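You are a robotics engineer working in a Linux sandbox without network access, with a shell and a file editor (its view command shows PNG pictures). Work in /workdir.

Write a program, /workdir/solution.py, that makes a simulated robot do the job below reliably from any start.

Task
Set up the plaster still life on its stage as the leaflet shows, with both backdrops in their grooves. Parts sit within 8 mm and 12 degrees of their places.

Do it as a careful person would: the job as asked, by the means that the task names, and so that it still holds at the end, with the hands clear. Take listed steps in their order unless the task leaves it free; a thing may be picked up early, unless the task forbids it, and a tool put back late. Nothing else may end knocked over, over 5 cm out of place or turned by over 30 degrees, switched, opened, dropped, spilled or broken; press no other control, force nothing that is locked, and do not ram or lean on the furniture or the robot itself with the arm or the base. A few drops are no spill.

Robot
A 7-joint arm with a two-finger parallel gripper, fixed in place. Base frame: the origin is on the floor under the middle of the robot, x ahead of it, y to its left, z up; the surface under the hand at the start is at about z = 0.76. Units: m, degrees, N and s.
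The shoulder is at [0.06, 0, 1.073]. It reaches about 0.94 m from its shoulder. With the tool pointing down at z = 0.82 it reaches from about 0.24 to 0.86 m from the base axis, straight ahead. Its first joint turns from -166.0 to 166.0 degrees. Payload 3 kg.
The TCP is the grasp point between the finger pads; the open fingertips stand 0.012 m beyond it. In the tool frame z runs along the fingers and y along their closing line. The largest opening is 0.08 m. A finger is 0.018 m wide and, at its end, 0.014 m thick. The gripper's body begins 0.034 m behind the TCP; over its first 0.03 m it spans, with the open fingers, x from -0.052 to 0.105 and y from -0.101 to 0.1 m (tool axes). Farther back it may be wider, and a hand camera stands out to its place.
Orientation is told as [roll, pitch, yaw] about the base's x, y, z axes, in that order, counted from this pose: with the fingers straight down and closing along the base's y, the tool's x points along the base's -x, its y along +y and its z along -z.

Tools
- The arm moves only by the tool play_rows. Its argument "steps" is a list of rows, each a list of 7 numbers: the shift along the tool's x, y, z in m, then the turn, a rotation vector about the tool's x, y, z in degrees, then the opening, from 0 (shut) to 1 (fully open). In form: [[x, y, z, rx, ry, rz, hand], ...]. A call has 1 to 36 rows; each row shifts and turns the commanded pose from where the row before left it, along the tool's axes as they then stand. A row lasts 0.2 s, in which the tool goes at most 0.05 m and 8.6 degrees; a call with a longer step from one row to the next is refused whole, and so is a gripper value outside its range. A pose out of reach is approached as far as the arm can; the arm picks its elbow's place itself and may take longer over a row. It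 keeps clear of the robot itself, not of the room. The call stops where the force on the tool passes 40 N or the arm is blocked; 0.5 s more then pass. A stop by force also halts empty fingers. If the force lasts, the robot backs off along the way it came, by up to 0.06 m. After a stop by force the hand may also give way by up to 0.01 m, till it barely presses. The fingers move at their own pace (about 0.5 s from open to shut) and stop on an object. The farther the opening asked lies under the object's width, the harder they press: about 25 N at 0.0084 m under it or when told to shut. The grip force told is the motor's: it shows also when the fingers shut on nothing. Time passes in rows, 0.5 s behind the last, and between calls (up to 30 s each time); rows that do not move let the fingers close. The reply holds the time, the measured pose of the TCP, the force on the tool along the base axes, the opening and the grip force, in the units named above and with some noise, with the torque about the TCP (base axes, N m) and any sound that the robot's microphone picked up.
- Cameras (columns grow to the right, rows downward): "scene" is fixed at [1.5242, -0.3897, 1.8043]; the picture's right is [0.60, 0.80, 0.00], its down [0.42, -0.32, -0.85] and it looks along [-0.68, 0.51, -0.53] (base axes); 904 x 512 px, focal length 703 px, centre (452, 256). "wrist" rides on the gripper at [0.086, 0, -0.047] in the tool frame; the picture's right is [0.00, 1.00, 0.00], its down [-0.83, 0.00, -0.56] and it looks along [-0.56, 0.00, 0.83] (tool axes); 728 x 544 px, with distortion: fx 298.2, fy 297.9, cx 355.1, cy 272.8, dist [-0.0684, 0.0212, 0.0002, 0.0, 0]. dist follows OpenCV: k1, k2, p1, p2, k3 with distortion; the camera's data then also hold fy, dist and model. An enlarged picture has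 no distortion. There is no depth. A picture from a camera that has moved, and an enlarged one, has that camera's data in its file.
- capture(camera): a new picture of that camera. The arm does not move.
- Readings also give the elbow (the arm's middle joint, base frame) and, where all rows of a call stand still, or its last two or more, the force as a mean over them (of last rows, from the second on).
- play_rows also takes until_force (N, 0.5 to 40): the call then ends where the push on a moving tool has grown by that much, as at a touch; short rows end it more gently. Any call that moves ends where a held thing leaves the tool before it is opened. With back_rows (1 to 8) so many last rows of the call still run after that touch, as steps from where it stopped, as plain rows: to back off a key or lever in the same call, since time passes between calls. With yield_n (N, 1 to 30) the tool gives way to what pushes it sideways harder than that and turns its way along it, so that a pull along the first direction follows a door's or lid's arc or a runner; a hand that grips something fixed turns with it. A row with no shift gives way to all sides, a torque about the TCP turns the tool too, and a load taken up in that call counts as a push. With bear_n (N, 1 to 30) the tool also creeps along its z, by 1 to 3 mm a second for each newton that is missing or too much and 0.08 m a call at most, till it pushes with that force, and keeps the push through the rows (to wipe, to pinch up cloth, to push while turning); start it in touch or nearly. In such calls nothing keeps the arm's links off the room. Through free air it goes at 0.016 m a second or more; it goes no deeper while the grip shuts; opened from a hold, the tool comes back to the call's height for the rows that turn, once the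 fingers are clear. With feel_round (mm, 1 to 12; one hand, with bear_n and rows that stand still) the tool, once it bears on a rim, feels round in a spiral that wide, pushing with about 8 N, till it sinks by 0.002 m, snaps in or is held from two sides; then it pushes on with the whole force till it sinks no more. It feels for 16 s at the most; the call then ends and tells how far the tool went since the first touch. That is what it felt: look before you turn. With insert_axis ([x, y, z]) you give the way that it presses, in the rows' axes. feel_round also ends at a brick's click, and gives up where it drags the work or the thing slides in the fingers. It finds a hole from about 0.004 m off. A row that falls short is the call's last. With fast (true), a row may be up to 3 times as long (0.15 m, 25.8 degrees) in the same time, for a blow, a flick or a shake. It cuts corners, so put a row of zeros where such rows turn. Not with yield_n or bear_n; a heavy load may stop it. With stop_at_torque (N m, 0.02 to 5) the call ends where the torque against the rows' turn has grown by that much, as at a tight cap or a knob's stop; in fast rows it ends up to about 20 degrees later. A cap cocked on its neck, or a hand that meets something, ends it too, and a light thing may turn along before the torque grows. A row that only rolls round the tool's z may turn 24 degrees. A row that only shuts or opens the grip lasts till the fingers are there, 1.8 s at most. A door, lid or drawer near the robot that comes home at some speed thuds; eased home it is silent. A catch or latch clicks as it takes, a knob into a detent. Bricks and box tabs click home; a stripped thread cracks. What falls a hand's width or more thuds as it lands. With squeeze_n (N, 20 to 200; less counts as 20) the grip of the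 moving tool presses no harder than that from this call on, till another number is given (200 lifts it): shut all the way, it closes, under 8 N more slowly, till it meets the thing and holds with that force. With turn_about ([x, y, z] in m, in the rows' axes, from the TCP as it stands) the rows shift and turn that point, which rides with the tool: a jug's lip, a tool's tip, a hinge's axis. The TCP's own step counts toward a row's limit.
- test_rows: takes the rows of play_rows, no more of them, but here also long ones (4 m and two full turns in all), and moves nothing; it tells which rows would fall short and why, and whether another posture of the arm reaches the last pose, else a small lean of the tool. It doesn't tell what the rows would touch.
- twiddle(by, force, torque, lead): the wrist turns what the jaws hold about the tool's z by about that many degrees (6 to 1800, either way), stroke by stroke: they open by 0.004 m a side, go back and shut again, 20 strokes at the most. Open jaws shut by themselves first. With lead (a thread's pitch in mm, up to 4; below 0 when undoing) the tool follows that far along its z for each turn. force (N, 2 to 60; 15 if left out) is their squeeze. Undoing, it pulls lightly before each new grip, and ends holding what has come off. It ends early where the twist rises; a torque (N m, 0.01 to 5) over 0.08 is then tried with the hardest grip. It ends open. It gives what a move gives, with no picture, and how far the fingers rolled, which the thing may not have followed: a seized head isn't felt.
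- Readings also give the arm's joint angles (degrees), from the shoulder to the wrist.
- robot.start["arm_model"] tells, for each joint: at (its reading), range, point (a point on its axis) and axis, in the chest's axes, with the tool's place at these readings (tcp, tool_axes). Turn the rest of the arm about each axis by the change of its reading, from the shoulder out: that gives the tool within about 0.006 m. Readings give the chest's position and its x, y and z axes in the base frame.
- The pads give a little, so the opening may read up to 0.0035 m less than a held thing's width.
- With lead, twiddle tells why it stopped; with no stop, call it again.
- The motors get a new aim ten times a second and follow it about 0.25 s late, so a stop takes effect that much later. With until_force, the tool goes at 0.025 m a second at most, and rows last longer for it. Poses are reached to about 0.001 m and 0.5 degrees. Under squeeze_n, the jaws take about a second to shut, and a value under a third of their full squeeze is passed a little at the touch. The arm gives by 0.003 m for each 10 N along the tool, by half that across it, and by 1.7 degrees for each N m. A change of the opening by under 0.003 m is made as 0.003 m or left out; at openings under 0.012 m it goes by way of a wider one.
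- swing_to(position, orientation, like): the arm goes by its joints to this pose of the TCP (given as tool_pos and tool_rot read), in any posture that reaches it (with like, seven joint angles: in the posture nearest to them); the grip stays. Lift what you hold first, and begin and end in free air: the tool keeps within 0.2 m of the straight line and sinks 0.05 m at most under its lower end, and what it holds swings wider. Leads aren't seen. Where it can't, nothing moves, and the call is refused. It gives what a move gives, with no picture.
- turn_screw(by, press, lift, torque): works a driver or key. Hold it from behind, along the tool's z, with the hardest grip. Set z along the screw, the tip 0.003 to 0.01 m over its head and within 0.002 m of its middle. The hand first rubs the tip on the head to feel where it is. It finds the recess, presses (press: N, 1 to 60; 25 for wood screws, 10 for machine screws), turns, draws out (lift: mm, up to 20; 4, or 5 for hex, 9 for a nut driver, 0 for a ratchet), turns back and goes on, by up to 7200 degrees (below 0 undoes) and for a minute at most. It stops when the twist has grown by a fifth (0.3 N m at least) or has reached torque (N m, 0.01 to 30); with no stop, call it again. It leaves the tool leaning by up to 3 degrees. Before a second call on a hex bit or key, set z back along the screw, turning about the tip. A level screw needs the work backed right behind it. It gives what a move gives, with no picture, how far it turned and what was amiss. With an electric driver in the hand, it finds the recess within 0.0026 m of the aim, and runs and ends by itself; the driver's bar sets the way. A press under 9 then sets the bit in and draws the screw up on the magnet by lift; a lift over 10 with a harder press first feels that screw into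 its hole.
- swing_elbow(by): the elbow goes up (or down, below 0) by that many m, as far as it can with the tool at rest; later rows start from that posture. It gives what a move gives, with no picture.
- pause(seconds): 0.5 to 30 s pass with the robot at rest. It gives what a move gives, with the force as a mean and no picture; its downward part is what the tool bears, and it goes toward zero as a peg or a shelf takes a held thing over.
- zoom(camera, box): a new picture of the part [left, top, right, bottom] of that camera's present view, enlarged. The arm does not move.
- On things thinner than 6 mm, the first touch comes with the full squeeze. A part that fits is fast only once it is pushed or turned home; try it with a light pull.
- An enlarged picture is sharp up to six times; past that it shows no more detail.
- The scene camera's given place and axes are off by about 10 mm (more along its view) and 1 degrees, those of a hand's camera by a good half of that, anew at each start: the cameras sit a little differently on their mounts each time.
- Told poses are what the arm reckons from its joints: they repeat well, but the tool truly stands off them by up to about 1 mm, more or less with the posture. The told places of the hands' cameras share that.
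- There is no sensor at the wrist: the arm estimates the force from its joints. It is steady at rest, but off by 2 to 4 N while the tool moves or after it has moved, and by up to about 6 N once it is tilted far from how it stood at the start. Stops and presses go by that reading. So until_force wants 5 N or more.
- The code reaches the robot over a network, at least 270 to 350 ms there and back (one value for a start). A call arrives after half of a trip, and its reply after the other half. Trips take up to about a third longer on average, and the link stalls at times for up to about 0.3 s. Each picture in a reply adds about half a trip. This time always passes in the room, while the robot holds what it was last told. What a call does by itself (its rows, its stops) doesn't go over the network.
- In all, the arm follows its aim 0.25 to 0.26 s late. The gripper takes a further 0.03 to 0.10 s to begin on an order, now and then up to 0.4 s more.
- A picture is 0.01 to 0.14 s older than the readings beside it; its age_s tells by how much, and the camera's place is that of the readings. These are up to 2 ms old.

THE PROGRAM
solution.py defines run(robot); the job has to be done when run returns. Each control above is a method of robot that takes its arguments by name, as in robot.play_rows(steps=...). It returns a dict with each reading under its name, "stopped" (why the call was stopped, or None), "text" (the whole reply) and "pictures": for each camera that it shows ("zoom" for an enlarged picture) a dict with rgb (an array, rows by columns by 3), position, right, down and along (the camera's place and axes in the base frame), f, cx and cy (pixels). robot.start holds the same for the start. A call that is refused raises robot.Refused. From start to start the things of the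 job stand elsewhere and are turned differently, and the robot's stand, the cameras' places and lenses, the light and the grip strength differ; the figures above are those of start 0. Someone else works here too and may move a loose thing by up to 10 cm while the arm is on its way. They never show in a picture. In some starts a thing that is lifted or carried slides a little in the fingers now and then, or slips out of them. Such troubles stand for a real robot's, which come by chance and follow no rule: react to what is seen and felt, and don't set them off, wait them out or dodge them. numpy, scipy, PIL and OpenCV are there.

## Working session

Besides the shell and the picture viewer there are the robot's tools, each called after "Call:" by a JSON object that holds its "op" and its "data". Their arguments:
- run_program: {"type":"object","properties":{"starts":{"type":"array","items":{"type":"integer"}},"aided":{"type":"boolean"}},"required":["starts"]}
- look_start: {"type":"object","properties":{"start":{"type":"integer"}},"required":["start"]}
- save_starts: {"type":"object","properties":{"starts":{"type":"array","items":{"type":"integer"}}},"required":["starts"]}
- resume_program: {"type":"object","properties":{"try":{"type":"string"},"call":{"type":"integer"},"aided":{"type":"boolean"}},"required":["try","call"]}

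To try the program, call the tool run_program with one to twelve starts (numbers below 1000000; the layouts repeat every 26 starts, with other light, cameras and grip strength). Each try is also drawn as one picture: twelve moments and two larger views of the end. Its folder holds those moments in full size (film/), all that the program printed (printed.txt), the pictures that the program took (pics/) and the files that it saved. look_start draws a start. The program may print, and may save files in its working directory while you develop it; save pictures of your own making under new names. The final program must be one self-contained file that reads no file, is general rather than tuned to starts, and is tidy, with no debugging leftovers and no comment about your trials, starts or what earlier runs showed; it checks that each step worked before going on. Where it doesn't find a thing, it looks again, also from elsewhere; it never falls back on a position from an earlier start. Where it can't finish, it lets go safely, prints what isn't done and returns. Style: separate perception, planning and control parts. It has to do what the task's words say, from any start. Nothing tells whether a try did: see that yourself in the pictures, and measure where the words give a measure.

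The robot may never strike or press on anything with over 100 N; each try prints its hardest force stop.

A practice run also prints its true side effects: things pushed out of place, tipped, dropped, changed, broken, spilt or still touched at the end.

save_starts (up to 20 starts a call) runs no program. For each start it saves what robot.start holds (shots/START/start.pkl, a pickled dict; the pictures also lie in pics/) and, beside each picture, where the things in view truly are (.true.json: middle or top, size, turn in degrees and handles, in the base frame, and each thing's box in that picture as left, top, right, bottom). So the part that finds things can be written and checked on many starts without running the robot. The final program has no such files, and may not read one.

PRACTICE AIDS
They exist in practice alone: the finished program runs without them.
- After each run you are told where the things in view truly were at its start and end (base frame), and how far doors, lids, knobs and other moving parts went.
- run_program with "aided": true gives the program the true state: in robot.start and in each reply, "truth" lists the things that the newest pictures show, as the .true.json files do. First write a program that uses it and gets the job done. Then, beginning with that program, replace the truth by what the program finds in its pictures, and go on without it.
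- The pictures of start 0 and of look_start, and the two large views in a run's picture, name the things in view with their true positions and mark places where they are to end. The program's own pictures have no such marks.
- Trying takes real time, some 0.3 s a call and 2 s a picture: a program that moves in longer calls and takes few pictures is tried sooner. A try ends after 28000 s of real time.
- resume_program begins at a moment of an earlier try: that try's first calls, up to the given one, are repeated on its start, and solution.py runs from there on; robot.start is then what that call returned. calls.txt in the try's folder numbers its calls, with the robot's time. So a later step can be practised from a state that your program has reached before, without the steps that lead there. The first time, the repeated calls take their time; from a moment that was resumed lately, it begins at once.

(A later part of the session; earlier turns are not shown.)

```bash
cd /workdir; cat src/45_room.py src/50_grasps.py src/57_routes.py
```

```text
# ======================================================================================
# Planning: room to move
# ======================================================================================

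FAR = 0.04


class Shape:
    """A body for clearance checks: boxes that fill it, and points along its edges."""

    def __init__(self, blocks=Blocks(), points=()):
        self.blocks, self.points = blocks, np.reshape(points, (-1, 3))

    def __add__(self, other):
        return Shape(self.blocks + other.blocks, np.vstack([self.points, other.points]))

    def moved(self, T):
        return Shape(self.blocks.moved(T), apply(T, self.points))

    def near(self, centre, radius):
        """What there is of this body within a sphere."""
        local = np.abs(apply(inverse(self.blocks.poses), centre)) - self.blocks.halves
        return Shape(self.blocks[np.linalg.norm(np.maximum(local, 0), axis=1) < radius],
                     self.points[np.linalg.norm(self.points - centre, axis=1) < radius])

    def clearance(self, T, world):
        """The gap to the world with this body at each of the poses; FAR at the most."""
        low, high = self.points.min(0) - FAR, self.points.max(0) + FAR
        gaps = [np.zeros(0)]
        for first in range(0, len(T), 50):
            poses = T[first:first + 50]
            points = apply(poses, self.points)
            centre = points.mean((0, 1))
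            near = world.near(centre, np.sqrt(((points - centre) ** 2 @ np.ones(3)).max()) + FAR)
            local = apply(inverse(poses), near.points)
            inside = (local > low) & (local < high)
            inside = inside[..., 0] & inside[..., 1] & inside[..., 2]
            gap = np.full(inside.shape, FAR)
            gap[inside] = self.blocks.distance(local[inside])
            gaps.append(np.minimum(gap.min(1, initial=FAR), near.blocks.distance(points).min(1)))
        return np.concatenate(gaps)


def edge_points(vertices):
    points = np.vstack([vertices, Outline(None, 0.008).add_solid(vertices).rows[:, :3]])
    return points[np.unique(np.round(points / 0.005), axis=0, return_index=True)[1]]


def boxy_shape(blocks):
    return Shape(blocks, np.vstack([edge_points(corners) for corners in blocks.corners().reshape(-1, 8, 3)]))


@lru_cache(64)
def hand_shape(opening):
    blocks = hand_blocks(opening)
    return Shape(blocks, blocks.corners())


PART_CORES = {"cube": span((-24, 24), (-24, 24), (-24, 24)), "tube": span((-16, 16), (-16, 16), (-34, 34)),
              "cone": span((-9, 9), (-9, 9), (-40, 0)), "ball": span((-14, 14), (-14, 14), (-14, 14)),
              "prism": span((-15, 15), (-18, 18), (-26, 26))}
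SHAPES = {"stage": boxy_shape(STAGE), "board": boxy_shape(BOARD), "leaflet": boxy_shape(LEAFLET),
          **{name: boxy_shape(Blocks(np.eye(4), backdrop.half)) for name, backdrop in BACKDROPS.items()},
          **{name: Shape(PART_CORES[name], edge_points(VERTICES[name])) for name in PARTS}}
SCREENS = {**{name: SHAPES[name].blocks for name in ("leaflet", "cube", *BACKDROPS)},
           "tube": span((-20, 20), (-20, 20), (-34, 34)), "ball": span((-19, 19), (-19, 19), (-19, 19)),
           "cone": span((-17, 17), (-17, 17), (-40, -10)) + span((-9, 9), (-9, 9), (-10, 28)),
           "prism": span((-21, 21), (-21, 21), (-26, 26))}
TABLE_TOP = Shape(span((-3000, 3000), (-3000, 3000), (0, TABLE * 1000)))
UNSEEN = TABLE_TOP.moved(pose(None, 0.27 * UP))
ARM_RADIUS = 0.062


def arm_clearance(kinematics, q, world):
    """The gap between the world and the wrist and forearm, for joint angles (n, 7)."""
    T, joints, _ = kinematics.forward(q)
    elbow, wrist = joints[:, 3], joints[:, 5]
    centres = [apply(T, [0, 0, -0.2]), apply(T, [0, 0, -0.24])]
    centres = np.stack(centres + [wrist + share * (elbow - wrist) for share in (0, 0.15, 0.3, 0.5)], 1)
    return world.blocks.distance(centres).min(1) - ARM_RADIUS


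Held = namedtuple("Held", "name pose grasp")
TABLE_STEPS = np.arange(-1.1, 1.1, 0.02)
TABLE_CELLS = grid(TABLE_STEPS, TABLE_STEPS, [TABLE])


class Scene:
    """Where the things were last seen, which of those places are in doubt, and where the table has shown bare."""

    def __init__(self):
        self.poses, self.doubted, self.held = {}, set(), None
        self.bare = np.zeros(len(TABLE_CELLS), bool)
        self.times_seen, self.times_bare = np.zeros((2, len(TABLE_CELLS)))

    def knows(self, name):
        return name in self.poses and name not in self.doubted

    def put(self, name, T):
        """Notes a thing's pose. A round part that leans gets a level y axis."""
        leans = name in ("tube", "cone") and abs(T[2, 2]) < 0.99
        self.poses[name] = pose(axes_from_z(T[:3, 2], UP), T[:3, 3]) if leans else T
        self.doubted.discard(name)

    def goal(self, name):
        return self.poses["stage"] @ PLACES[name]

    def slots(self, name):
        """A backdrop's pose in its groove in the stage, and in the cast board."""
        return self.goal(name), self.poses["board"] @ BACKDROPS[name].on_board

    def slot_of(self, name):
        """The groove that a backdrop stands at, or None."""
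        for slot in self.slots(name):
            distance, angle = misplacement(name, self.poses[name], slot)
            if distance < 0.03 and angle < 7:
                return slot
        return None

    def staged(self, name):
        """The pose, squared up, of a part that stands upright on the stage or on the part meant for it; or None."""
        alike = self.poses[name] @ SYMMETRIES[name]
        T = alike[np.argmax(alike[:, 2, 2])]
        for z in (self.goal(name)[2, 3], STAGE_TOP + HALF_HEIGHT[name]):
            if self.is_over("stage", T) and angle_between(T[:3, 2], UP) < 12 and abs(T[2, 3] - z) < 0.01:
                return flat_pose(T[0, 3], T[1, 3], z, yaw_of(T))
        return None

    def world(self, without=()):
        """All that is in the way. Till the leaflet is found, something as tall may stand anywhere."""
        ground = TABLE_TOP if "leaflet" in self.poses else UNSEEN
        return sum((SHAPES[name].moved(T) for name, T in self.poses.items() if name not in without), ground)

    def solids(self, without=()):
        """The boxes of the table and of the things that are known to be where they were."""
        return self.world((*without, *self.doubted)).blocks

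    def screens(self, without=()):
        """The boxes that may hide other things."""
        return sum((SCREENS[name].moved(self.poses[name]) for name in SCREENS
                    if self.knows(name) and name not in without), Blocks())

    def is_over(self, base, T):
        return np.all(np.abs(apply(inverse(self.poses[base]), T[:3, 3])[:2]) < BASES[base].halves[0, :2])

    def riders(self, base):
        """The things that stand on the stage, or on the cast board."""
        return [name for name in PLACES if name in self.poses and self.is_over(base, self.poses[name])]

    def move_base(self, base, T):
        shift = T @ inverse(self.poses[base])
        self.poses.update({name: shift @ self.poses[name] for name in self.riders(base)})
        self.put(base, T)

    def table_margin(self, points, surely=False):
        """How far inside the table's edges the points lie.

        From beside the table, its hanging cloth looks like more of it; sure is only what the views agree on."""
        top = ndimage.binary_opening(self.bare.reshape(len(TABLE_STEPS), -1), np.ones((3, 3))).ravel()
        if surely:
            top &= self.times_bare >= np.maximum(0.8 * self.times_seen, 3)
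        edges = ConvexHull(TABLE_CELLS[top, :2]).equations
        return -(points[..., :2] @ edges[:, :2].T + edges[:, 2]).max(-1)

    def steadiness(self, stages):
        """For each pose of the stage: positive if it would not tip over the table's edge when a corner is pressed."""
        corners = self.table_margin(apply(stages, STAGE.corners()), surely=True).min(-1)
        return corners + 0.35 * self.table_margin(stages[..., :3, 3], surely=True)

    def clutter(self):
        """Whatever else may stand on the table: posts where it has never shown bare."""
        cells = TABLE_CELLS[~self.bare]
        cells = cells[self.table_margin(cells) > 0.02]
        cells = cells[self.world().blocks[1:].distance(cells + 0.015 * UP) > 0.035]
        return Shape(points=[cells + height * UP for height in (0.01, 0.035, 0.06, 0.085)])


# ======================================================================================
# Planning: grasps
# ======================================================================================

DOWN = np.diag([-1.0, 1.0, -1.0])

# A grasp is the tool's pose in the thing's frame. Its pads touch where the thing is `width` thick;
# `span` is the most room that the thing takes up between the fingers.
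Grasp = namedtuple("Grasp", "tool width span cost")

# The tool's poses in a backdrop's frame before and after a finger slides under it; `side` is up along its y.
Hook = namedtuple("Hook", "grasp start tool opening side cost")
HOOK_OVERLAPS = ((0.007, 4.0), (0.01, 2.5), (0.015, 1.0), (0.024, 0.0))

# Held this far from its end, a backdrop does not turn in the fingers when that end touches down.
BEST_LEVER = 0.042


def pinch(point, tilt, back=0.0, spin=0.0):
    """The tool closing along y on a point, from above but tilted about y, and drawn back a little."""
    return pose(turn(UP, spin) @ turn(EY, tilt) @ DOWN, point) @ pose(None, (0, 0, -back))


def cone_width(height):
    return 0.022 - 0.55 * height


def make_grasps():
    slants = [(tilt, back) for tilt in range(-70, 71, 10) for back in ((0.0, 0.005) if abs(tilt) > 30 else (0.0,))]
    grasps = {
        "cube": [Grasp(pinch((0, 0, 0), tilt, back), 0.048, 0.048, 40 * back)
                 for tilt in range(-40, 41, 10) for back in (0.002, 0.008, 0.014)],
        "tube": [Grasp(pinch((0, 0, z), tilt, back), 0.042, 0.042, cost + 200 * back)
                 for tilt, back in slants for z, cost in ((0.008, 0.0), (0.018, 0.3), (0.027, 1.2))],
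        "prism": [Grasp(pinch((0, 0, z), tilt, back, spin), width, width, cost + extra + 200 * back)
                  for tilt, back in slants for z, cost in ((0.003, 0.0), (0.011, 0.3), (0.019, 1.2))
                  for spin, width, extra in ((0, 0.0416, 0.0), (90, 0.048, 1.5))],
        "cone": [Grasp(pinch((0, 0, z), tilt, back), cone_width(z - 0.011), cone_width(z - 0.016), cost + 60 * back)
                 for tilt in range(-100, 101, 10) for z, cost in ((-0.016, 0.3), (-0.004, 0.0), (0.012, 0.6))
                 for back in ((0.0, 0.007) if abs(tilt) > 40 else (0.0,))],
        "ball": [Grasp(pinch((0, 0, 0), 0, back), 0.044, 0.044, cost) for back, cost in ((0.002, 0.0), (0.006, 1.5))],
    }
    for name, width, end_tilts in (("tube", 0.042, [0]), ("prism", 0.0416, [-20, 0, 20])):
        length = 2 * HALF_HEIGHT[name]
        grasps[name] += [Grasp(pinch((0, 0, share * length), tilt, back), width, width, 2.5 + share + 150 * back)
                         for share, tilt, back in grid([0.0, 0.35], [-110, -90, -70, 70, 90, 110], [0.002, 0.009])]
        grasps[name] += [Grasp(pose(turn(EX, 90)) @ pinch((0, 0, 0), tilt, 0.014), length, length - 0.002, 4.0)
                         for tilt in end_tilts]
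    for name, backdrop in BACKDROPS.items():
        half_x, half_y, half_z = backdrop.half
        grasps[name] = [Grasp(pinch((x, 0, half_z - depth), tilt), 2 * half_y, 0.014,
                              45 * abs(half_x - abs(x) - BEST_LEVER) + cost)
                        for x in np.linspace(-1, 1, 9) * (half_x - 0.016) for tilt in range(-50, 51, 10)
                        for depth, cost in ((0.027, 0.0), (0.018, 0.5), (0.011, 1.5))]
    return {name: sorted(each, key=lambda g: g.cost + 4 * g.tool[2, 2]) for name, each in grasps.items()}


def make_hooks(half):
    """Ways to take a backdrop that lies too low for the hand to come at it edgewise.

    The hand comes more steeply, by the skew, and slides one finger under the rim. As it rises,
    the backdrop turns up between the fingers, into an ordinary grasp."""
    half_x, half_y, half_z = half
    rims = [(x, half_z, tilt, abs(tilt)) for x, tilt in grid(np.linspace(-1, 1, 7) * (half_x - 0.016), [-25, 0, 25])]
    rims += [(side * half_x, half_z, side * tilt, 0) for side, tilt in grid([-1, 1], [30, 45, 60])]
    rims += [(side * half_x, z, side * 62, 28) for side, z in grid([-1, 1], np.linspace(-0.045, 0.045, 4))]
    hooks = []
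    for (x, z, tilt, slant), (overlap, cost) in product(rims, HOOK_OVERLAPS):
        grasp = Grasp(pinch((x, 0, z), tilt, FINGERTIP - overlap), 2 * half_y, 0.014, cost + (tilt / 40) ** 2)
        depth = overlap + 0.009 * np.tan(np.radians(slant))
        for side, skew in grid([-1, 1], [0, 15, 25, 35, 43, 49, 55, 62]):
            sin, cos = np.sin(np.radians(skew)), np.cos(np.radians(skew))
            opening = (depth * sin + 2 * half_y) / cos + 0.014
            on_rim = grasp.tool @ pose(turn(EX, side * skew), (0, -side * half_y, FINGERTIP - depth))
            to_tcp = (0, side * (opening / 2 - max(0.007 - depth * sin, 0)), depth - FINGERTIP)
            tool = shifted(on_rim @ pose(None, to_tcp), 0.004 * sin * grasp.tool[:3, 2])
            start = shifted(tool, -(depth * cos + 0.018) * grasp.tool[:3, 2])
            hooks.append(Hook(grasp, start, tool, round(opening / 0.004) * 0.004, side, grasp.cost + (skew / 38) ** 4))
    return hooks


def make_symmetries():
    """The turns that leave each thing looking the same."""
    def spins(step):
        return turn(UP, np.arange(0, 360, step))

    def with_flips(rotations):
        return np.concatenate([rotations, rotations @ turn(EX, 180)])

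    leans = [turn(EX, a) @ turn(EY, b) for a in (-20, 0, 20) for b in range(-45, 46, 15)]
    rotations = {"cube": Rotation.create_group("O").as_matrix(), "tube": with_flips(spins(10)), "cone": spins(10),
                 "ball": np.concatenate([spins(10) @ lean for lean in leans]), "prism": with_flips(spins(60)),
                 **{name: with_flips(spins(180)) for name in BACKDROPS}}
    return {name: pose(R) for name, R in rotations.items()}


GRASPS = make_grasps()
HOOKS = {name: make_hooks(backdrop.half) for name, backdrop in BACKDROPS.items()}
SYMMETRIES = make_symmetries()

# Let go leaning by no more than this (degrees), a part settles on its foot.
SAFE_LEAN = {"tube": 18.0, "cone": 33.0, "prism": 20.0}
LYING = {"tube": turn(EY, 90), "cone": turn(EY, 105.4), "prism": turn(EY, 90) @ turn(UP, 30)}


# ======================================================================================
# Planning: viewpoints and routes
# ======================================================================================

CRUISE_FLOOR, CARRYING_FLOOR, VIEWING_FLOOR = TABLE + 0.1, TABLE + 0.075, TABLE + 0.15
CRUISE_GAP = 0.018
SAG = 0.025

# The points of a route, as shares of its length; and how far its middle may bow toward the robot.
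SHARES = np.linspace(0, 1, 40)[:, None]
BOWS = (0.0, 0.04, -0.04, 0.1, -0.08, -0.12)

Sights = namedtuple("Sights", "directions costs")


class Load(namedtuple("Load", "body held")):
    """The shape of the hand together with what it holds, and of that alone."""

    def gaps(self, path, world):
        gaps = self.body.clearance(path, world)
        return np.minimum(gaps, self.held.clearance(shifted(path, -SAG * UP), world)) if self.held else gaps


def raised(path, rise, is_tight):
    """The path, moved along the rise in ramps just high enough for it to be tight nowhere; or None."""
    needed = np.zeros(len(path))
    ramps = 0.45 * np.maximum(np.abs(SHARES - SHARES.T) - 0.06, 0)
    while needed.max() < 0.26:
        lifts = (needed - ramps).max(1)
        lifted = shifted(path, lifts[:, None] * rise)
        tight = is_tight(lifted)
        if not tight.any():
            return lifted
        needed[tight] = lifts[tight] + 0.015
    return None


class Navigator:
    """Finds places to look from, and free ways for the hand with what it holds."""

    def __init__(self, kinematics, scene):
        self.kinematics, self.scene = kinematics, scene

    def load(self, opening):
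        hand, held = hand_shape(opening), self.scene.held
        thing = SHAPES[held.name].moved(held.pose) if held else None
        return Load(hand + thing if held else hand, thing)

    def sights_about(self, target, out, side):
        """A line of sight that leans outward and sideways from straight down; or, if need be, more outward."""
        outward, more = self.kinematics.outward(target), np.array([0.0, 0.3, 0.7])
        wanted = unit(out * outward + side * np.cross(UP, outward) - UP)
        return Sights(unit(wanted + more[:, None] * outward), 600 * more)

    def open_sights(self, points, distance, screens, earlier, normal=None):
        """Lines of sight that show the points, best unlike the earlier ones and not along a face with this normal."""
        target = points.mean(0)
        directions = unit(np.vstack([ring(0.25, -1, 6), ring(0.5, -1, 12), ring(0.85, -1, 12)]))
        costs = np.array([1500 * screens.crossed(target - distance * d, points).mean() for d in directions])
        costs += 100 * ramp(directions[:, 2], -0.85, -0.75) + 100 * ramp(directions @ self.kinematics.outward(target), 0.1, -0.5)
        for age, direction in enumerate(earlier[::-1]):
            costs += 900 / (1 + age) * ramp(angle_between(directions, direction), 48, 10) ** 2
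        if normal is not None:
            costs += 900 * ramp(np.abs(directions @ normal), 0.55, 0.1)
        return Sights(directions, costs)

    def viewpoints(self, camera, target, sights, distance, q_now, load, roll=None):
        """Stances, unlike each other and the best first, whose camera looks at the target along one of the sights."""
        k, farther, pitch, spin = grid(np.argsort(sights.costs)[:14], [0, 0.06, 0.14], [0, -14], np.arange(0, 360, 15)).T
        sight = sights.directions[k.astype(int)]
        axes = turn(sight, spin) @ axes_from_z(sight, [0.6, 0.8, 0]) @ turn(EX, pitch)
        T = pose(axes, target - (distance + farther)[:, None] * sight) @ inverse(camera.mount)
        cost = sights.costs[k.astype(int)] + 1500 * farther - pitch
        fine = (tilt_of(T) < STEEPEST_TILT) & (apply(T, load.body.blocks.corners())[..., 2].min(1) > VIEWING_FLOOR)
        if not fine.any():
            return
        T, cost = T[fine], cost[fine]
        q, spare = self.kinematics.solve(T)
        cost += np.abs(q - q_now) @ [1, 1, 1, 1, 1, 1, 0.5] + (0 if roll is None else 3 * np.abs(q[:, 6] - roll))
        order, world = np.argsort(cost), self.scene.world()
        order = order[spare[order] > 12]
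        given = []
        for k in np.array_split(order, len(order) // 60 + 1):
            clear = (load.body.clearance(T[k], world) > 0.025) & (arm_clearance(self.kinematics, q[k], world) > 0.02)
            for i in k[clear]:
                if all(np.abs(q[i] - other).max() > 30 for other in given):
                    given.append(q[i])
                    yield Stance(cost[i], T[i], q[i], None)

    def route(self, start, q_start, goal, q_goal, load):
        """The legs (up, across, down) of a free way between two poses, or None.

        It leaves room for a held thing to sag in the fingers, and is the one on which a slip would do least harm."""
        world, ends = self.scene.world(), np.array([start, goal])
        joints = q_start + SHARES * (q_goal - q_start)
        rotations = self.kinematics.forward(joints)[0][:, :3, :3]
        floors = [CARRYING_FLOOR if load.held else CRUISE_FLOOR]
        if pose_gap(start, goal)[1] < 20 and np.linalg.norm(goal[:2, 3] - start[:2, 3]) < 0.03:
            rotations = Slerp([0, 1], Rotation.from_matrix(ends[:, :3, :3]))(SHARES[:, 0]).as_matrix()
            floors.insert(0, TABLE)
        direct = pose(rotations, (1 - SHARES) * start[:3, 3] + SHARES * goal[:3, 3])
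        direct[[0, -1]] = ends
        lowest = apply(direct, load.body.points)[..., 2].min(1, keepdims=True)
        inward = -self.kinematics.outward(direct[:, :3, 3])
        end_gaps = load.gaps(ends, world) - 0.003
        end_spare = min(0.0, self.kinematics.solve(ends, joints[[0, -1]])[1].min() - 3)

        def is_tight(path):
            from_ends = np.linalg.norm(path[:, None, :2, 3] - ends[:, :2, 3], axis=2)
            return load.gaps(path, world) < np.minimum((end_gaps + 0.25 * from_ends).min(1), CRUISE_GAP)

        def ways(floor, pull):
            for bow in BOWS if floor > TABLE else [0.0]:
                low = shifted(direct, np.maximum(floor - lowest, 0) * UP + bow * np.sin(np.pi * SHARES) * inward)
                across = raised(low, UP + pull * inward, is_tight)
                if across is not None:
                    yield [between(start, across[0], 0.01, 5), across, between(across[-1], goal, 0.01, 5)]

        for floor, pull in product(floors, (0.0, 0.3, 0.7)):
            for legs in sorted(ways(floor, pull), key=self.exposure) if load.held else ways(floor, pull):
                path = np.concatenate(legs)
                guess = np.concatenate([[q_start] * len(legs[0]), joints, [q_goal] * len(legs[2])])
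                q, spare = self.kinematics.solve(path, guess)
                if (spare.min() >= end_spare and not is_tight(path).any()
                        and arm_clearance(self.kinematics, q, world).min() > 0):
                    return legs
        return None

    def exposure(self, legs):
        """The risk to the held thing along a way: it grows with the height, near the table's edge and over others."""
        spots = apply(np.concatenate(legs), self.scene.held.pose[:3, 3])
        below = spots * [1, 1, 0] + (TABLE + 0.04) * UP
        danger = (1 + 4 * ramp(self.scene.table_margin(spots, surely=True), 0.15, 0.0)
                  + 2 * ramp(self.scene.screens().distance(below), 0.06, 0.01))
        return np.linalg.norm(np.diff(spots, axis=0), axis=1) @ (danger * (spots[:, 2] - TABLE))[1:]
```

```bash
cd /workdir; cat src/55_planner.py
```

```text
# ======================================================================================
# Planning: stances, transfers and pushes
# ======================================================================================

FINGER_ROOM = 0.007
RELEASE_ROOM = 0.004
LEAST_GAP = 0.0025
LEAST_SPARE = 6.0
STEEPEST_TILT = 68.0
GRIPPING_SKEW = 27.0
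HOVER = 0.06
EASY_COST, FAIR_COST, ANY_COST = 5.0, 9.0, 1000.0
PULL_HOVER, PULL_SLACK = 0.005, 0.007
CUBE_RUN_UPS = np.array([0.066, 0.08, 0.094])

# A backdrop is tipped so far, dipped so deep into its groove, and slid on till so far past its end.
TIP_ANGLE, BITE, OVERRUN = 6.0, 0.006, 0.0035

Places = namedtuple("Places", "poses costs")
Stance = namedtuple("Stance", "cost tool joints place")
Transfer = namedtuple("Transfer", "cost grasp pick target")
Pry = namedtuple("Pry", "cost tool joints opening scoop hoist grasp target")
Push = namedtuple("Push", "cost tool joints opening end")


def only(T):
    return Places(T[None], np.zeros(1))


def way_out(T):
    """Upward, but between the open fingers."""
    y = T[..., :3, 1]
    return unit(UP - y[..., 2:] * y)


def tilt_of(T):
    return angle_between(T[..., :3, 2], -UP)


def travel(q, q_now):
    """The cost of the joints' way from where they are, if that is given."""
    return 0.0 if q_now is None else np.abs(q - q_now).sum(1) / 150


def misplacement(name, T, goal):
    """How far (m) and how much turned (degrees) a thing is from a goal, or from one that looks the same."""
    goals = goal @ SYMMETRIES[name]
    distance, angle = pose_gap(T, goals)
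    if name in ("tube", "cone"):
        angle = angle_between(T[:3, 2], goals[:, :3, 2])
    return distance[0], 0.0 if name == "ball" else angle.min()


def fingertip_points(rotations, opening):
    return apply(pose(rotations), boxy_shape(hand_blocks(opening)[[0, FINGER_BLOCKS // 2]]).points)


def fingertips_at(rotations, point, inward, floor):
    """Tool poses whose open fingertips, no lower than the floor, touch an upright face at a point."""
    tips = fingertip_points(rotations, FULL_OPENING)
    depth = tips @ inward
    leading = (depth > depth.max(1, keepdims=True) - 0.001)[..., None]
    position = point - (tips * leading).sum(1) / leading.sum(1)
    return pose(rotations, np.column_stack([position[:, :2], floor - tips[..., 2].min(1)]))


def fingertip_corner_at(point, direction):
    """Poses of the shut tool, with the wrist leaning in the direction, whose lowest corner is at a point."""
    heading = np.degrees(np.arctan2(direction[1], direction[0]))
    lean, quarter, off = grid([20, 28], np.arange(45, 360, 90), [-15, 0, 15]).T
    rotations = turn(UP, heading) @ turn(EY, lean) @ turn(UP, quarter + off) @ DOWN
    tips = fingertip_points(rotations, 0.0)
    return pose(rotations, point - tips[np.arange(len(tips)), tips[..., 2].argmin(1)])


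def dragged(T, point, ways):
    """The stage's poses when a point of it is drawn along each of the ways: it swings in behind the point."""
    lever = (point - T[:3, 3]) * [1, 1, 0]
    swing = np.degrees(np.cross(lever, ways)[:, 2] / (lever @ lever + 0.08 ** 2))
    return shifted(turned_about(T, point, turn(UP, swing)), ways)


class Planner:
    """Chooses what the arm can reach without touching anything that it shouldn't."""

    def __init__(self, kinematics, scene):
        self.kinematics, self.scene = kinematics, scene

    def supposing(self, without=()):
        """A planner for a copy of the scene, which may be changed to try things out."""
        scene = deepcopy(self.scene)
        scene.poses = {name: T for name, T in scene.poses.items() if name not in without}
        return Planner(self.kinematics, scene)

    def surroundings(self, *without):
        return self.scene.world(without), self.scene.clutter()

    # ---------------------------------------------------------------- stances

    def rate(self, T, opening, surroundings, name, at):
        """The cost (infinite if impossible) of lowering the hand to each pose, at a thing; and the joint angles."""
        world, clutter = surroundings
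        cost, q = np.full(len(T), np.inf), np.zeros((len(T), 7))
        hand = hand_shape(opening)
        k = np.flatnonzero(tilt_of(T) < STEEPEST_TILT)
        k = k[hand.clearance(T[k], world) > LEAST_GAP]
        to_thing = inverse(np.broadcast_to(at, T.shape)[k])
        way = [shifted(T[k], height * way_out(T[k])) for height in np.linspace(0, HOVER, 4)]
        own = np.min([hand.clearance(to_thing @ poses, SHAPES[name]) for poses in way], 0)
        gap = np.min([hand.clearance(poses, world) for poses in way], 0)
        k, own, gap = (values[(own > 0.0015) & (gap > LEAST_GAP)] for values in (k, own, gap))
        if not len(k):
            return cost, q
        q[k], spare = self.kinematics.solve(T[k])
        spare = np.minimum(spare, self.kinematics.solve(shifted(T[k], HOVER * UP), q[k])[1])
        gap = np.minimum(gap, arm_clearance(self.kinematics, q[k], world))
        cost[k] = (8 * ramp(gap, 0.014, 0.0) ** 2 + 6 * ramp(spare, 35, 0) ** 2 + (tilt_of(T[k]) / 40) ** 2
                   + 3 * ramp(own, RELEASE_ROOM, 0.0) + 8 * ramp(hand.clearance(T[k], clutter), 0.012, -0.005))
        cost[k[(gap < LEAST_GAP) | (spare < LEAST_SPARE)]] = np.inf
        return cost, q

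    def stance(self, name, places, grasp, room, surroundings, bound=ANY_COST, q_now=None):
        """The best pose of the tool that has this grasp on a thing at one of the places; None if none is under the bound."""
        tools = (places.poses[:, None] @ SYMMETRIES[name] @ grasp.tool).reshape(-1, 4, 4)
        at, extra = (np.repeat(values, len(SYMMETRIES[name]), 0) for values in places)
        least = np.where(tilt_of(tools) < STEEPEST_TILT, extra + (tilt_of(tools) / 40) ** 2, np.inf)
        best, best_rank, order = None, np.inf, np.argsort(least)
        for first in range(0, len(order), 150):
            k = order[first:first + 150]
            k = k[least[k] < min(bound, best_rank)]
            if not len(k):
                break
            cost, q = self.rate(tools[k], grasp.span + 2 * room, surroundings, name, at[k])
            cost += extra[k]
            rank = np.where(cost < bound, cost + travel(q, q_now), np.inf)
            i = np.argmin(rank)
            if rank[i] < best_rank:
                best, best_rank = Stance(cost[i], tools[k[i]], q[i], at[k[i]]), rank[i]
        return best

    def can_hold(self, name, places, room, bound):
        """Whether there is a grasp on a thing at one of the places that costs less than the bound."""
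        around = self.surroundings(name)
        return any(self.stance(name, places, grasp, room, around, bound) for grasp in GRASPS[name])

    # ---------------------------------------------------------------- places

    def room_at(self, name, T):
        """The gap to the other things with this one just above each of the poses."""
        others = self.scene.world((name, *BASES))
        return SHAPES[name].clearance(shifted(T, 0.02 * UP), others)

    def targets(self, name):
        """Where to set a thing down on the stage. The cube stops short: it is pushed from there."""
        goal = self.scene.goal(name)
        if name in RESTS_ON and RESTS_ON[name] in self.scene.poses:
            off = (self.scene.poses[RESTS_ON[name]] - self.scene.goal(RESTS_ON[name]))[:3, 3] * [1, 1, 0]
            goal = shifted(goal, off if name == "ball" else 0.6 * off)
        places = only(goal)
        if name == "cube":
            starts = goal @ pose(None, -CUBE_RUN_UPS[:, None] * EY)
            places = Places(starts, 30 * (CUBE_RUN_UPS - CUBE_RUN_UPS[0]) + [self.cube_push(T, goal).cost for T in starts])
        taken = np.minimum(self.room_at(name, places.poses), self.room_at(name, goal[None])) < 0.002
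        return Places(places.poses, np.where(taken, np.inf, places.costs))

    def free_spots(self, name):
        """A few roomy points on the cast board, or failing that on the table near it, and their costs."""
        board = self.scene.poses["board"]
        local = grid(np.linspace(-0.12, 0.12, 9), np.linspace(-0.055, 0.045, 5), [0])
        on_board = apply(board, local[np.linalg.norm(local - BOARD_POCKET, axis=1) > 0.045])
        cells = TABLE_CELLS[self.scene.bare & (np.linalg.norm(TABLE_CELLS - board[:3, 3], axis=1) < 0.3)]
        cells = cells[self.scene.table_margin(cells, surely=True) > 0.04]
        vacated = [name] if self.is_lying(name) else []
        cells = cells[self.scene.solids(vacated)[1:].distance(cells) > 0.05]
        spots = np.vstack([on_board, cells])
        room = self.scene.screens(vacated).distance(spots + 0.03 * UP)
        costs = (3 * ramp(room, 0.12, 0.04) + 3.0 * (spots[:, 2] < BOARD_TOP - 0.005)
                 + 3 * ramp(STAGE.moved(self.scene.poses["stage"]).distance(spots), 0.14, 0.05))
        chosen = []
        for k in np.argsort(costs + np.linalg.norm(spots - board[:3, 3], axis=1)):
            if room[k] > 0.045 and len(chosen) < 4 and all(np.linalg.norm(spots[k] - spots[j]) > 0.07 for j in chosen):
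                chosen.append(k)
        return spots[chosen], costs[chosen]

    def laid_out(self, name, attitudes, attitude_costs):
        """The places of a part in each of the attitudes at each of the free spots."""
        spots, costs = self.free_spots(name)
        heights = -(VERTICES[name] @ attitudes[:, 2].T).min(0)
        poses = pose(attitudes[None], spots[:, None] + heights[:, None] * UP)
        return Places(poses.reshape(-1, 4, 4), np.add.outer(costs, attitude_costs).ravel())

    def rests(self, name):
        """Where a thing can stand for the time being."""
        board = self.scene.poses["board"]
        if name in BACKDROPS:
            slots = np.array(self.scene.slots(name))
            elsewhere = name not in self.scene.poses or pose_gap(slots, self.scene.poses[name])[0] > 0.03
            return Places(slots, np.where((self.room_at(name, slots) > 0.002) & elsewhere, [20.0, 0.0], np.inf))
        attitudes = board[:3, :3] @ turn(UP, {"cube": [0, 30, 60], "prism": [0, 30]}.get(name, [0]))
        costs = np.zeros(len(attitudes))
        for share in (0.4, 0.7, 1.0) if name in SAFE_LEAN else ():
            attitudes = np.concatenate([attitudes, leaning(share * SAFE_LEAN[name], 12)])
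            costs = np.append(costs, [0.5 + 3 * share ** 2] * 12)
        places = self.laid_out(name, attitudes, costs)
        pocket = pose(None, apply(board, BOARD_POCKET + 0.019 * UP))[None]
        if name == "ball" and self.room_at(name, pocket)[0] > 0.015:
            return Places(np.concatenate([pocket, places.poses]), np.append(0.0, places.costs + 4))
        return places

    def lying_rests(self, name):
        """Where a part can lie, best across the arm's reach, to be stood up from there."""
        headings = np.arange(0, 360, 45)
        outward = self.kinematics.outward(self.scene.poses["board"][:3, 3])
        return self.laid_out(name, turn(UP, headings) @ LYING[name], 3 * np.abs(turn(UP, headings)[:, :, 0] @ outward))

    # ---------------------------------------------------------------- transfers

    def transfer(self, name, targets, q_now=None):
        """The best way to take a thing to one of the targets, or None."""
        source, around = self.scene.poses[name], self.surroundings(name)
        if self.room_at(name, source[None])[0] < -0.005 or not np.isfinite(targets.costs).any():
            return None
        best, bound = None, ANY_COST
        for grasp in GRASPS[name]:
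            left = bound - grasp.cost
            pick = self.stance(name, only(source), grasp, FINGER_ROOM, around, left - targets.costs.min(), q_now)
            place = pick and self.stance(name, targets, grasp, RELEASE_ROOM, around, left - pick.cost)
            if place:
                bound = grasp.cost + pick.cost + place.cost
                best = Transfer(bound, grasp, pick, place.place)
        return best

    def pry(self, name, targets, q_now=None):
        """The best way to get a finger under a fallen backdrop, raise it and take it to one of the targets; or None."""
        around, hooked = self.surroundings(name), []
        for T, opening in product(self.scene.poses[name] @ SYMMETRIES[name], {hook.opening for hook in HOOKS[name]}):
            hooks = [hook for hook in HOOKS[name] if hook.opening == opening and hook.side * T[2, 1] > 0]
            if hooks:
                costs, q = self.rate(T @ [hook.start for hook in hooks], opening, around, name, T)
                costs += np.array([hook.cost for hook in hooks]) + travel(q, q_now)
                hooked += [(cost, T, hook, joints) for cost, hook, joints in zip(costs, hooks, q) if cost < ANY_COST]
        best, bound = None, ANY_COST
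        for cost, T, hook, q in sorted(hooked, key=lambda each: each[0])[:150]:
            if cost > bound:
                break
            end = T @ hook.tool
            if hand_shape(hook.opening).clearance(between(T @ hook.start, end, 0.005, 5), around[0]).min() < 0.001:
                continue
            ways = [self.raising(name, T, hook, q, pull) for pull in (0.0, 0.04, 0.08)]
            lift_cost, scoop, hoist = min(ways, key=lambda way: way[0])
            place = self.stance(name, targets, hook.grasp, RELEASE_ROOM, around, bound - cost - lift_cost)
            if place:
                bound = cost + lift_cost + place.cost
                best = Pry(bound, T @ hook.start, q, hook.opening, scoop, hoist, hook.grasp, place.place)
        return best

    def raising(self, name, T, hook, q, pull):
        """The cost, and the tool's ways with open and with shut fingers, of raising a hooked backdrop.

        It turns up about its far side, which is drawn in by the pull once it is gripped."""
        tool, grip, corners = T @ hook.tool, hook.grasp.tool, CORNERS * BACKDROPS[name].half
        skew = rotation_vector(hook.tool[:3, :3] @ grip[:3, :3].T)
        share = np.linspace(0, 1, 7)[:, None]
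        shut = (1 - share) * np.degrees(np.linalg.norm(skew)) < GRIPPING_SKEW
        shut[0] = False
        plates = T @ pose(Rotation.from_rotvec(share * skew).as_matrix(), grip[:3, 3]) @ pose(None, -grip[:3, 3])
        plates = shifted(plates, shut * (tool - T @ grip)[:3, 3])
        moves = apply(plates, corners) - apply(T, corners)
        ways = -moves[:, np.argmin(apply(plates[-1], corners)[:, 2])]
        ways -= pull * np.cumsum(shut, 0) / shut.sum() * unit(tool[:3, 2] * [1, 1, 0])
        ways[:, 2] = -moves[..., 2].min(1) + 0.01 * share[:, 0]
        lift = shifted(tool, np.vstack([ways, ways[-1] + 0.03 * UP]))
        scoop, hoist = np.split(lift, [np.sum(~shut)])
        world = self.scene.world([name])
        if (hand_shape(hook.opening).clearance(scoop, world).min() < 0.001
                or hand_shape(hook.grasp.span).clearance(hoist, world).min() < LEAST_GAP
                or self.kinematics.solve(lift, q)[1].min() < LEAST_SPARE):
            return np.inf, scoop, hoist
        gaps = SHAPES[name].clearance(shifted(plates, ways)[1:], self.scene.world((name, *BASES, *PARTS)))
        return 20 * pull + 400 * max(-0.001 - gaps.min(), 0), scoop, hoist

    def is_lying(self, name):
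        T = self.scene.poses.get(name)
        return name in LYING and T is not None and misplacement(name, T, np.eye(4))[1] > 40

    def way_aside(self, name, q_now=None):
        """The best transfer of a thing to a rest, upright if it can be; or None."""
        if name in BACKDROPS:
            return self.transfer(name, self.rests(name), q_now) or self.pry(name, self.rests(name), q_now)
        return (self.transfer(name, self.rests(name), q_now)
                or (self.transfer(name, self.lying_rests(name), q_now) if self.is_lying(name) else None))

    def way_to_stage(self, name, q_now=None):
        """The best transfer of a thing to the stage, or to a rest where it can be gripped anew for that; or None."""
        targets = self.targets(name)
        direct = self.transfer(name, targets, q_now)
        if name in BACKDROPS:
            fallen = self.scene.slot_of(name) is None
            return direct or (self.pry(name, targets, q_now) or self.way_aside(name, q_now) if fallen else None)
        if direct and (direct.cost < FAIR_COST or not self.is_lying(name)):
            return direct
        if not direct and not self.can_hold(name, targets, RELEASE_ROOM, ANY_COST):
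            return None
        return (self.transfer(name, self.rests(name), q_now) or direct) if direct else self.way_aside(name, q_now)

    def hindrance(self, name, way):
        """A thing that has to be put aside so that the way, a method of the planner, finds a transfer; or None."""
        poses = self.scene.poses
        ends = np.array([poses[name][:3, 3], self.scene.goal(name)[:3, 3]])
        gaps = {other: SHAPES[other].blocks.moved(poses[other]).distance(ends).min()
                for other in PLACES if other != name and other in poses}
        near = [other for other in gaps if gaps[other] < 0.16]
        near.sort(key=lambda other: (self.scene.is_over("stage", poses[other]), other in BACKDROPS, gaps[other]))
        for count, other in enumerate(near, 1):
            if way(self.supposing(without=near[:count]), name):
                return other
        return None

    def stranded_by(self, name, names):
        """One of the named parts that the hand can take now, but hardly once this thing is in its place; or None."""
        then = self.supposing()
        then.scene.poses[name] = self.scene.goal(name)
        for other in names:
            if other in PARTS and other != name and self.scene.knows(other):
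                source = only(self.scene.poses[other])
                if (pose_gap(source.poses[0], then.scene.poses[name])[0] < 0.22
                        and not then.can_hold(other, source, FINGER_ROOM, FAIR_COST)
                        and self.can_hold(other, source, FINGER_ROOM, FAIR_COST)):
                    return other
        return None

    def lead_in(self, slot, tool, q, run_up):
        """For the held backdrop, seated with the tool at this pose: the best end to lead with, as a direction
        along the groove, and the tool's pose with the backdrop tipped up on that end's corner."""
        name, held, grasp = self.scene.held
        body, things = hand_shape(grasp.span) + SHAPES[name].moved(held), self.scene.world(BASES)
        half_width, _, half_height = BACKDROPS[name].half
        choices = []
        for along in (slot[:3, 0], -slot[:3, 0]):
            corner = slot[:3, 3] + half_width * along - half_height * UP
            tipped = turned_about(tool, corner, turn(np.cross(UP, along), TIP_ANGLE))
            ends = shifted(tipped, np.outer([-run_up, OVERRUN], along) + 0.02 * UP)
            gap, spare = body.clearance(ends, things).min(), self.kinematics.solve(ends, q)[1].min()
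            lever = (corner - tool[:3, 3]) @ along
            choices.append((4 * ramp(gap, 0.008, -0.008) + ramp(spare, 20, -20) + lever / 0.05, along, tipped))
        return min(choices, key=lambda choice: choice[0])[1:]

    # ---------------------------------------------------------------- pushes

    def push(self, name, T, touches, way, opening, standoff, q_now=None):
        """The best of the touching poses from which to push a thing at T along the way."""
        around = self.surroundings(name)
        starts, ends = shifted(touches, -standoff * unit(way)), shifted(touches, way)
        cost, q = self.rate(starts, opening, around, name, T)
        cost += self.rate(ends, opening, around, name, shifted(T, way + standoff * unit(way)))[0]
        k = np.argmin(cost + travel(q, q_now))
        return Push(cost[k] / 2, starts[k], q[k], opening, ends[k])

    def cube_push(self, T, goal, q_now=None):
        """Pushing the cube to the goal by its front, with the flat back of an open finger."""
        normal = goal[:3, 1]
        way = (goal[:3, 3] - T[:3, 3]) * [1, 1, 0]
        tilts = goal[:3, :3] @ turn(EY, np.arange(-40, 41, 10))
        rotations = np.concatenate([tilts @ DOWN, tilts @ DOWN @ turn(UP, 180)])
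        touches = fingertips_at(rotations, T[:3, 3] - 0.024 * normal, normal, STAGE_TOP + 0.034)
        return self.push("cube", T, touches, way, FULL_OPENING, 0.007, q_now)

    def can_set(self, names, bound):
        """Whether the arm can set these things on the stage, one after the other, each for less than the bound."""
        trial = self.supposing()
        for name in names:
            if not trial.can_hold(name, trial.targets(name), RELEASE_ROOM, bound):
                return False
            trial.scene.poses[name] = trial.scene.goal(name)
        return True

    def stage_wish(self, names, allowance):
        """The shift toward the robot that the stage needs for these things to be set on it; None if it needs none.

        Within the allowance it is shifted for ease, beyond it only as far as it must be."""
        stage = self.scene.poses["stage"]
        inward = -self.kinematics.outward(stage[:3, 3])
        trial = self.supposing(without=["board", *names])
        trial.scene.bare[:] = True
        for nearer in np.arange(0, 0.15, 0.011):
            trial.scene.move_base("stage", shifted(stage, nearer * inward))
            if trial.can_set(names, EASY_COST if nearer + 0.011 <= allowance else ANY_COST):
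                return (nearer + 0.005) * inward if nearer else None
        return None

    def stage_pull(self, aim):
        """A pull, by a fingertip's corner in an empty groove, that brings the stage near to a pose; or None."""
        stage, riders = self.scene.poses["stage"], self.scene.riders("stage")
        wish = (aim - stage)[:3, 3]
        world, clutter = self.surroundings("stage", *riders)
        others = Shape(world.blocks[1:], np.vstack([world.points, clutter.points]))
        least_gap = min(0.004, SHAPES["stage"].clearance(stage[None], others)[0] - 0.001)
        options = []
        for name, share, heading in product(BACKDROPS.keys() - riders, np.linspace(-1, 1, 5), range(-75, 76, 15)):
            slot, direction = self.scene.goal(name), turn(UP, heading) @ unit(wish)
            lengthwise = direction @ slot[:3, 0]
            if abs(lengthwise) > 0.8 and share != np.sign(lengthwise):
                continue
            point = np.append(apply(slot, share * (BACKDROPS[name].half[0] - 0.005) * EX)[:2], STAGE_TOP)
            ways = np.outer(np.linspace(1, 0.25, 4), direction) * min(0.06, wish @ wish / (wish @ direction))
            ends = dragged(stage, point, ways)
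            fine = ((SHAPES["stage"].clearance(ends, others) > least_gap)
                    & (self.scene.steadiness(ends) > min(0, self.scene.steadiness(stage))))
            (miss, angle), gain = pose_gap(ends, aim), (ends - stage)[:, :3, 3] @ unit(wish)
            costs = np.where(fine & (gain > 0.005), 200 * (miss - 2 * gain) + (angle / 6) ** 2, np.inf)
            options.append((costs.min(), point, ways[np.argmin(costs)]))
        best, bound = None, ANY_COST
        for cost, point, way in sorted(options, key=lambda option: option[0]):
            if cost < bound:
                touches = fingertip_corner_at(point + PULL_HOVER * UP, unit(way))
                pull = self.push("stage", stage, touches, way + PULL_SLACK * unit(way), 0.0, 0.0)
                if cost + pull.cost < bound:
                    best, bound = pull, cost + pull.cost
        return best
```

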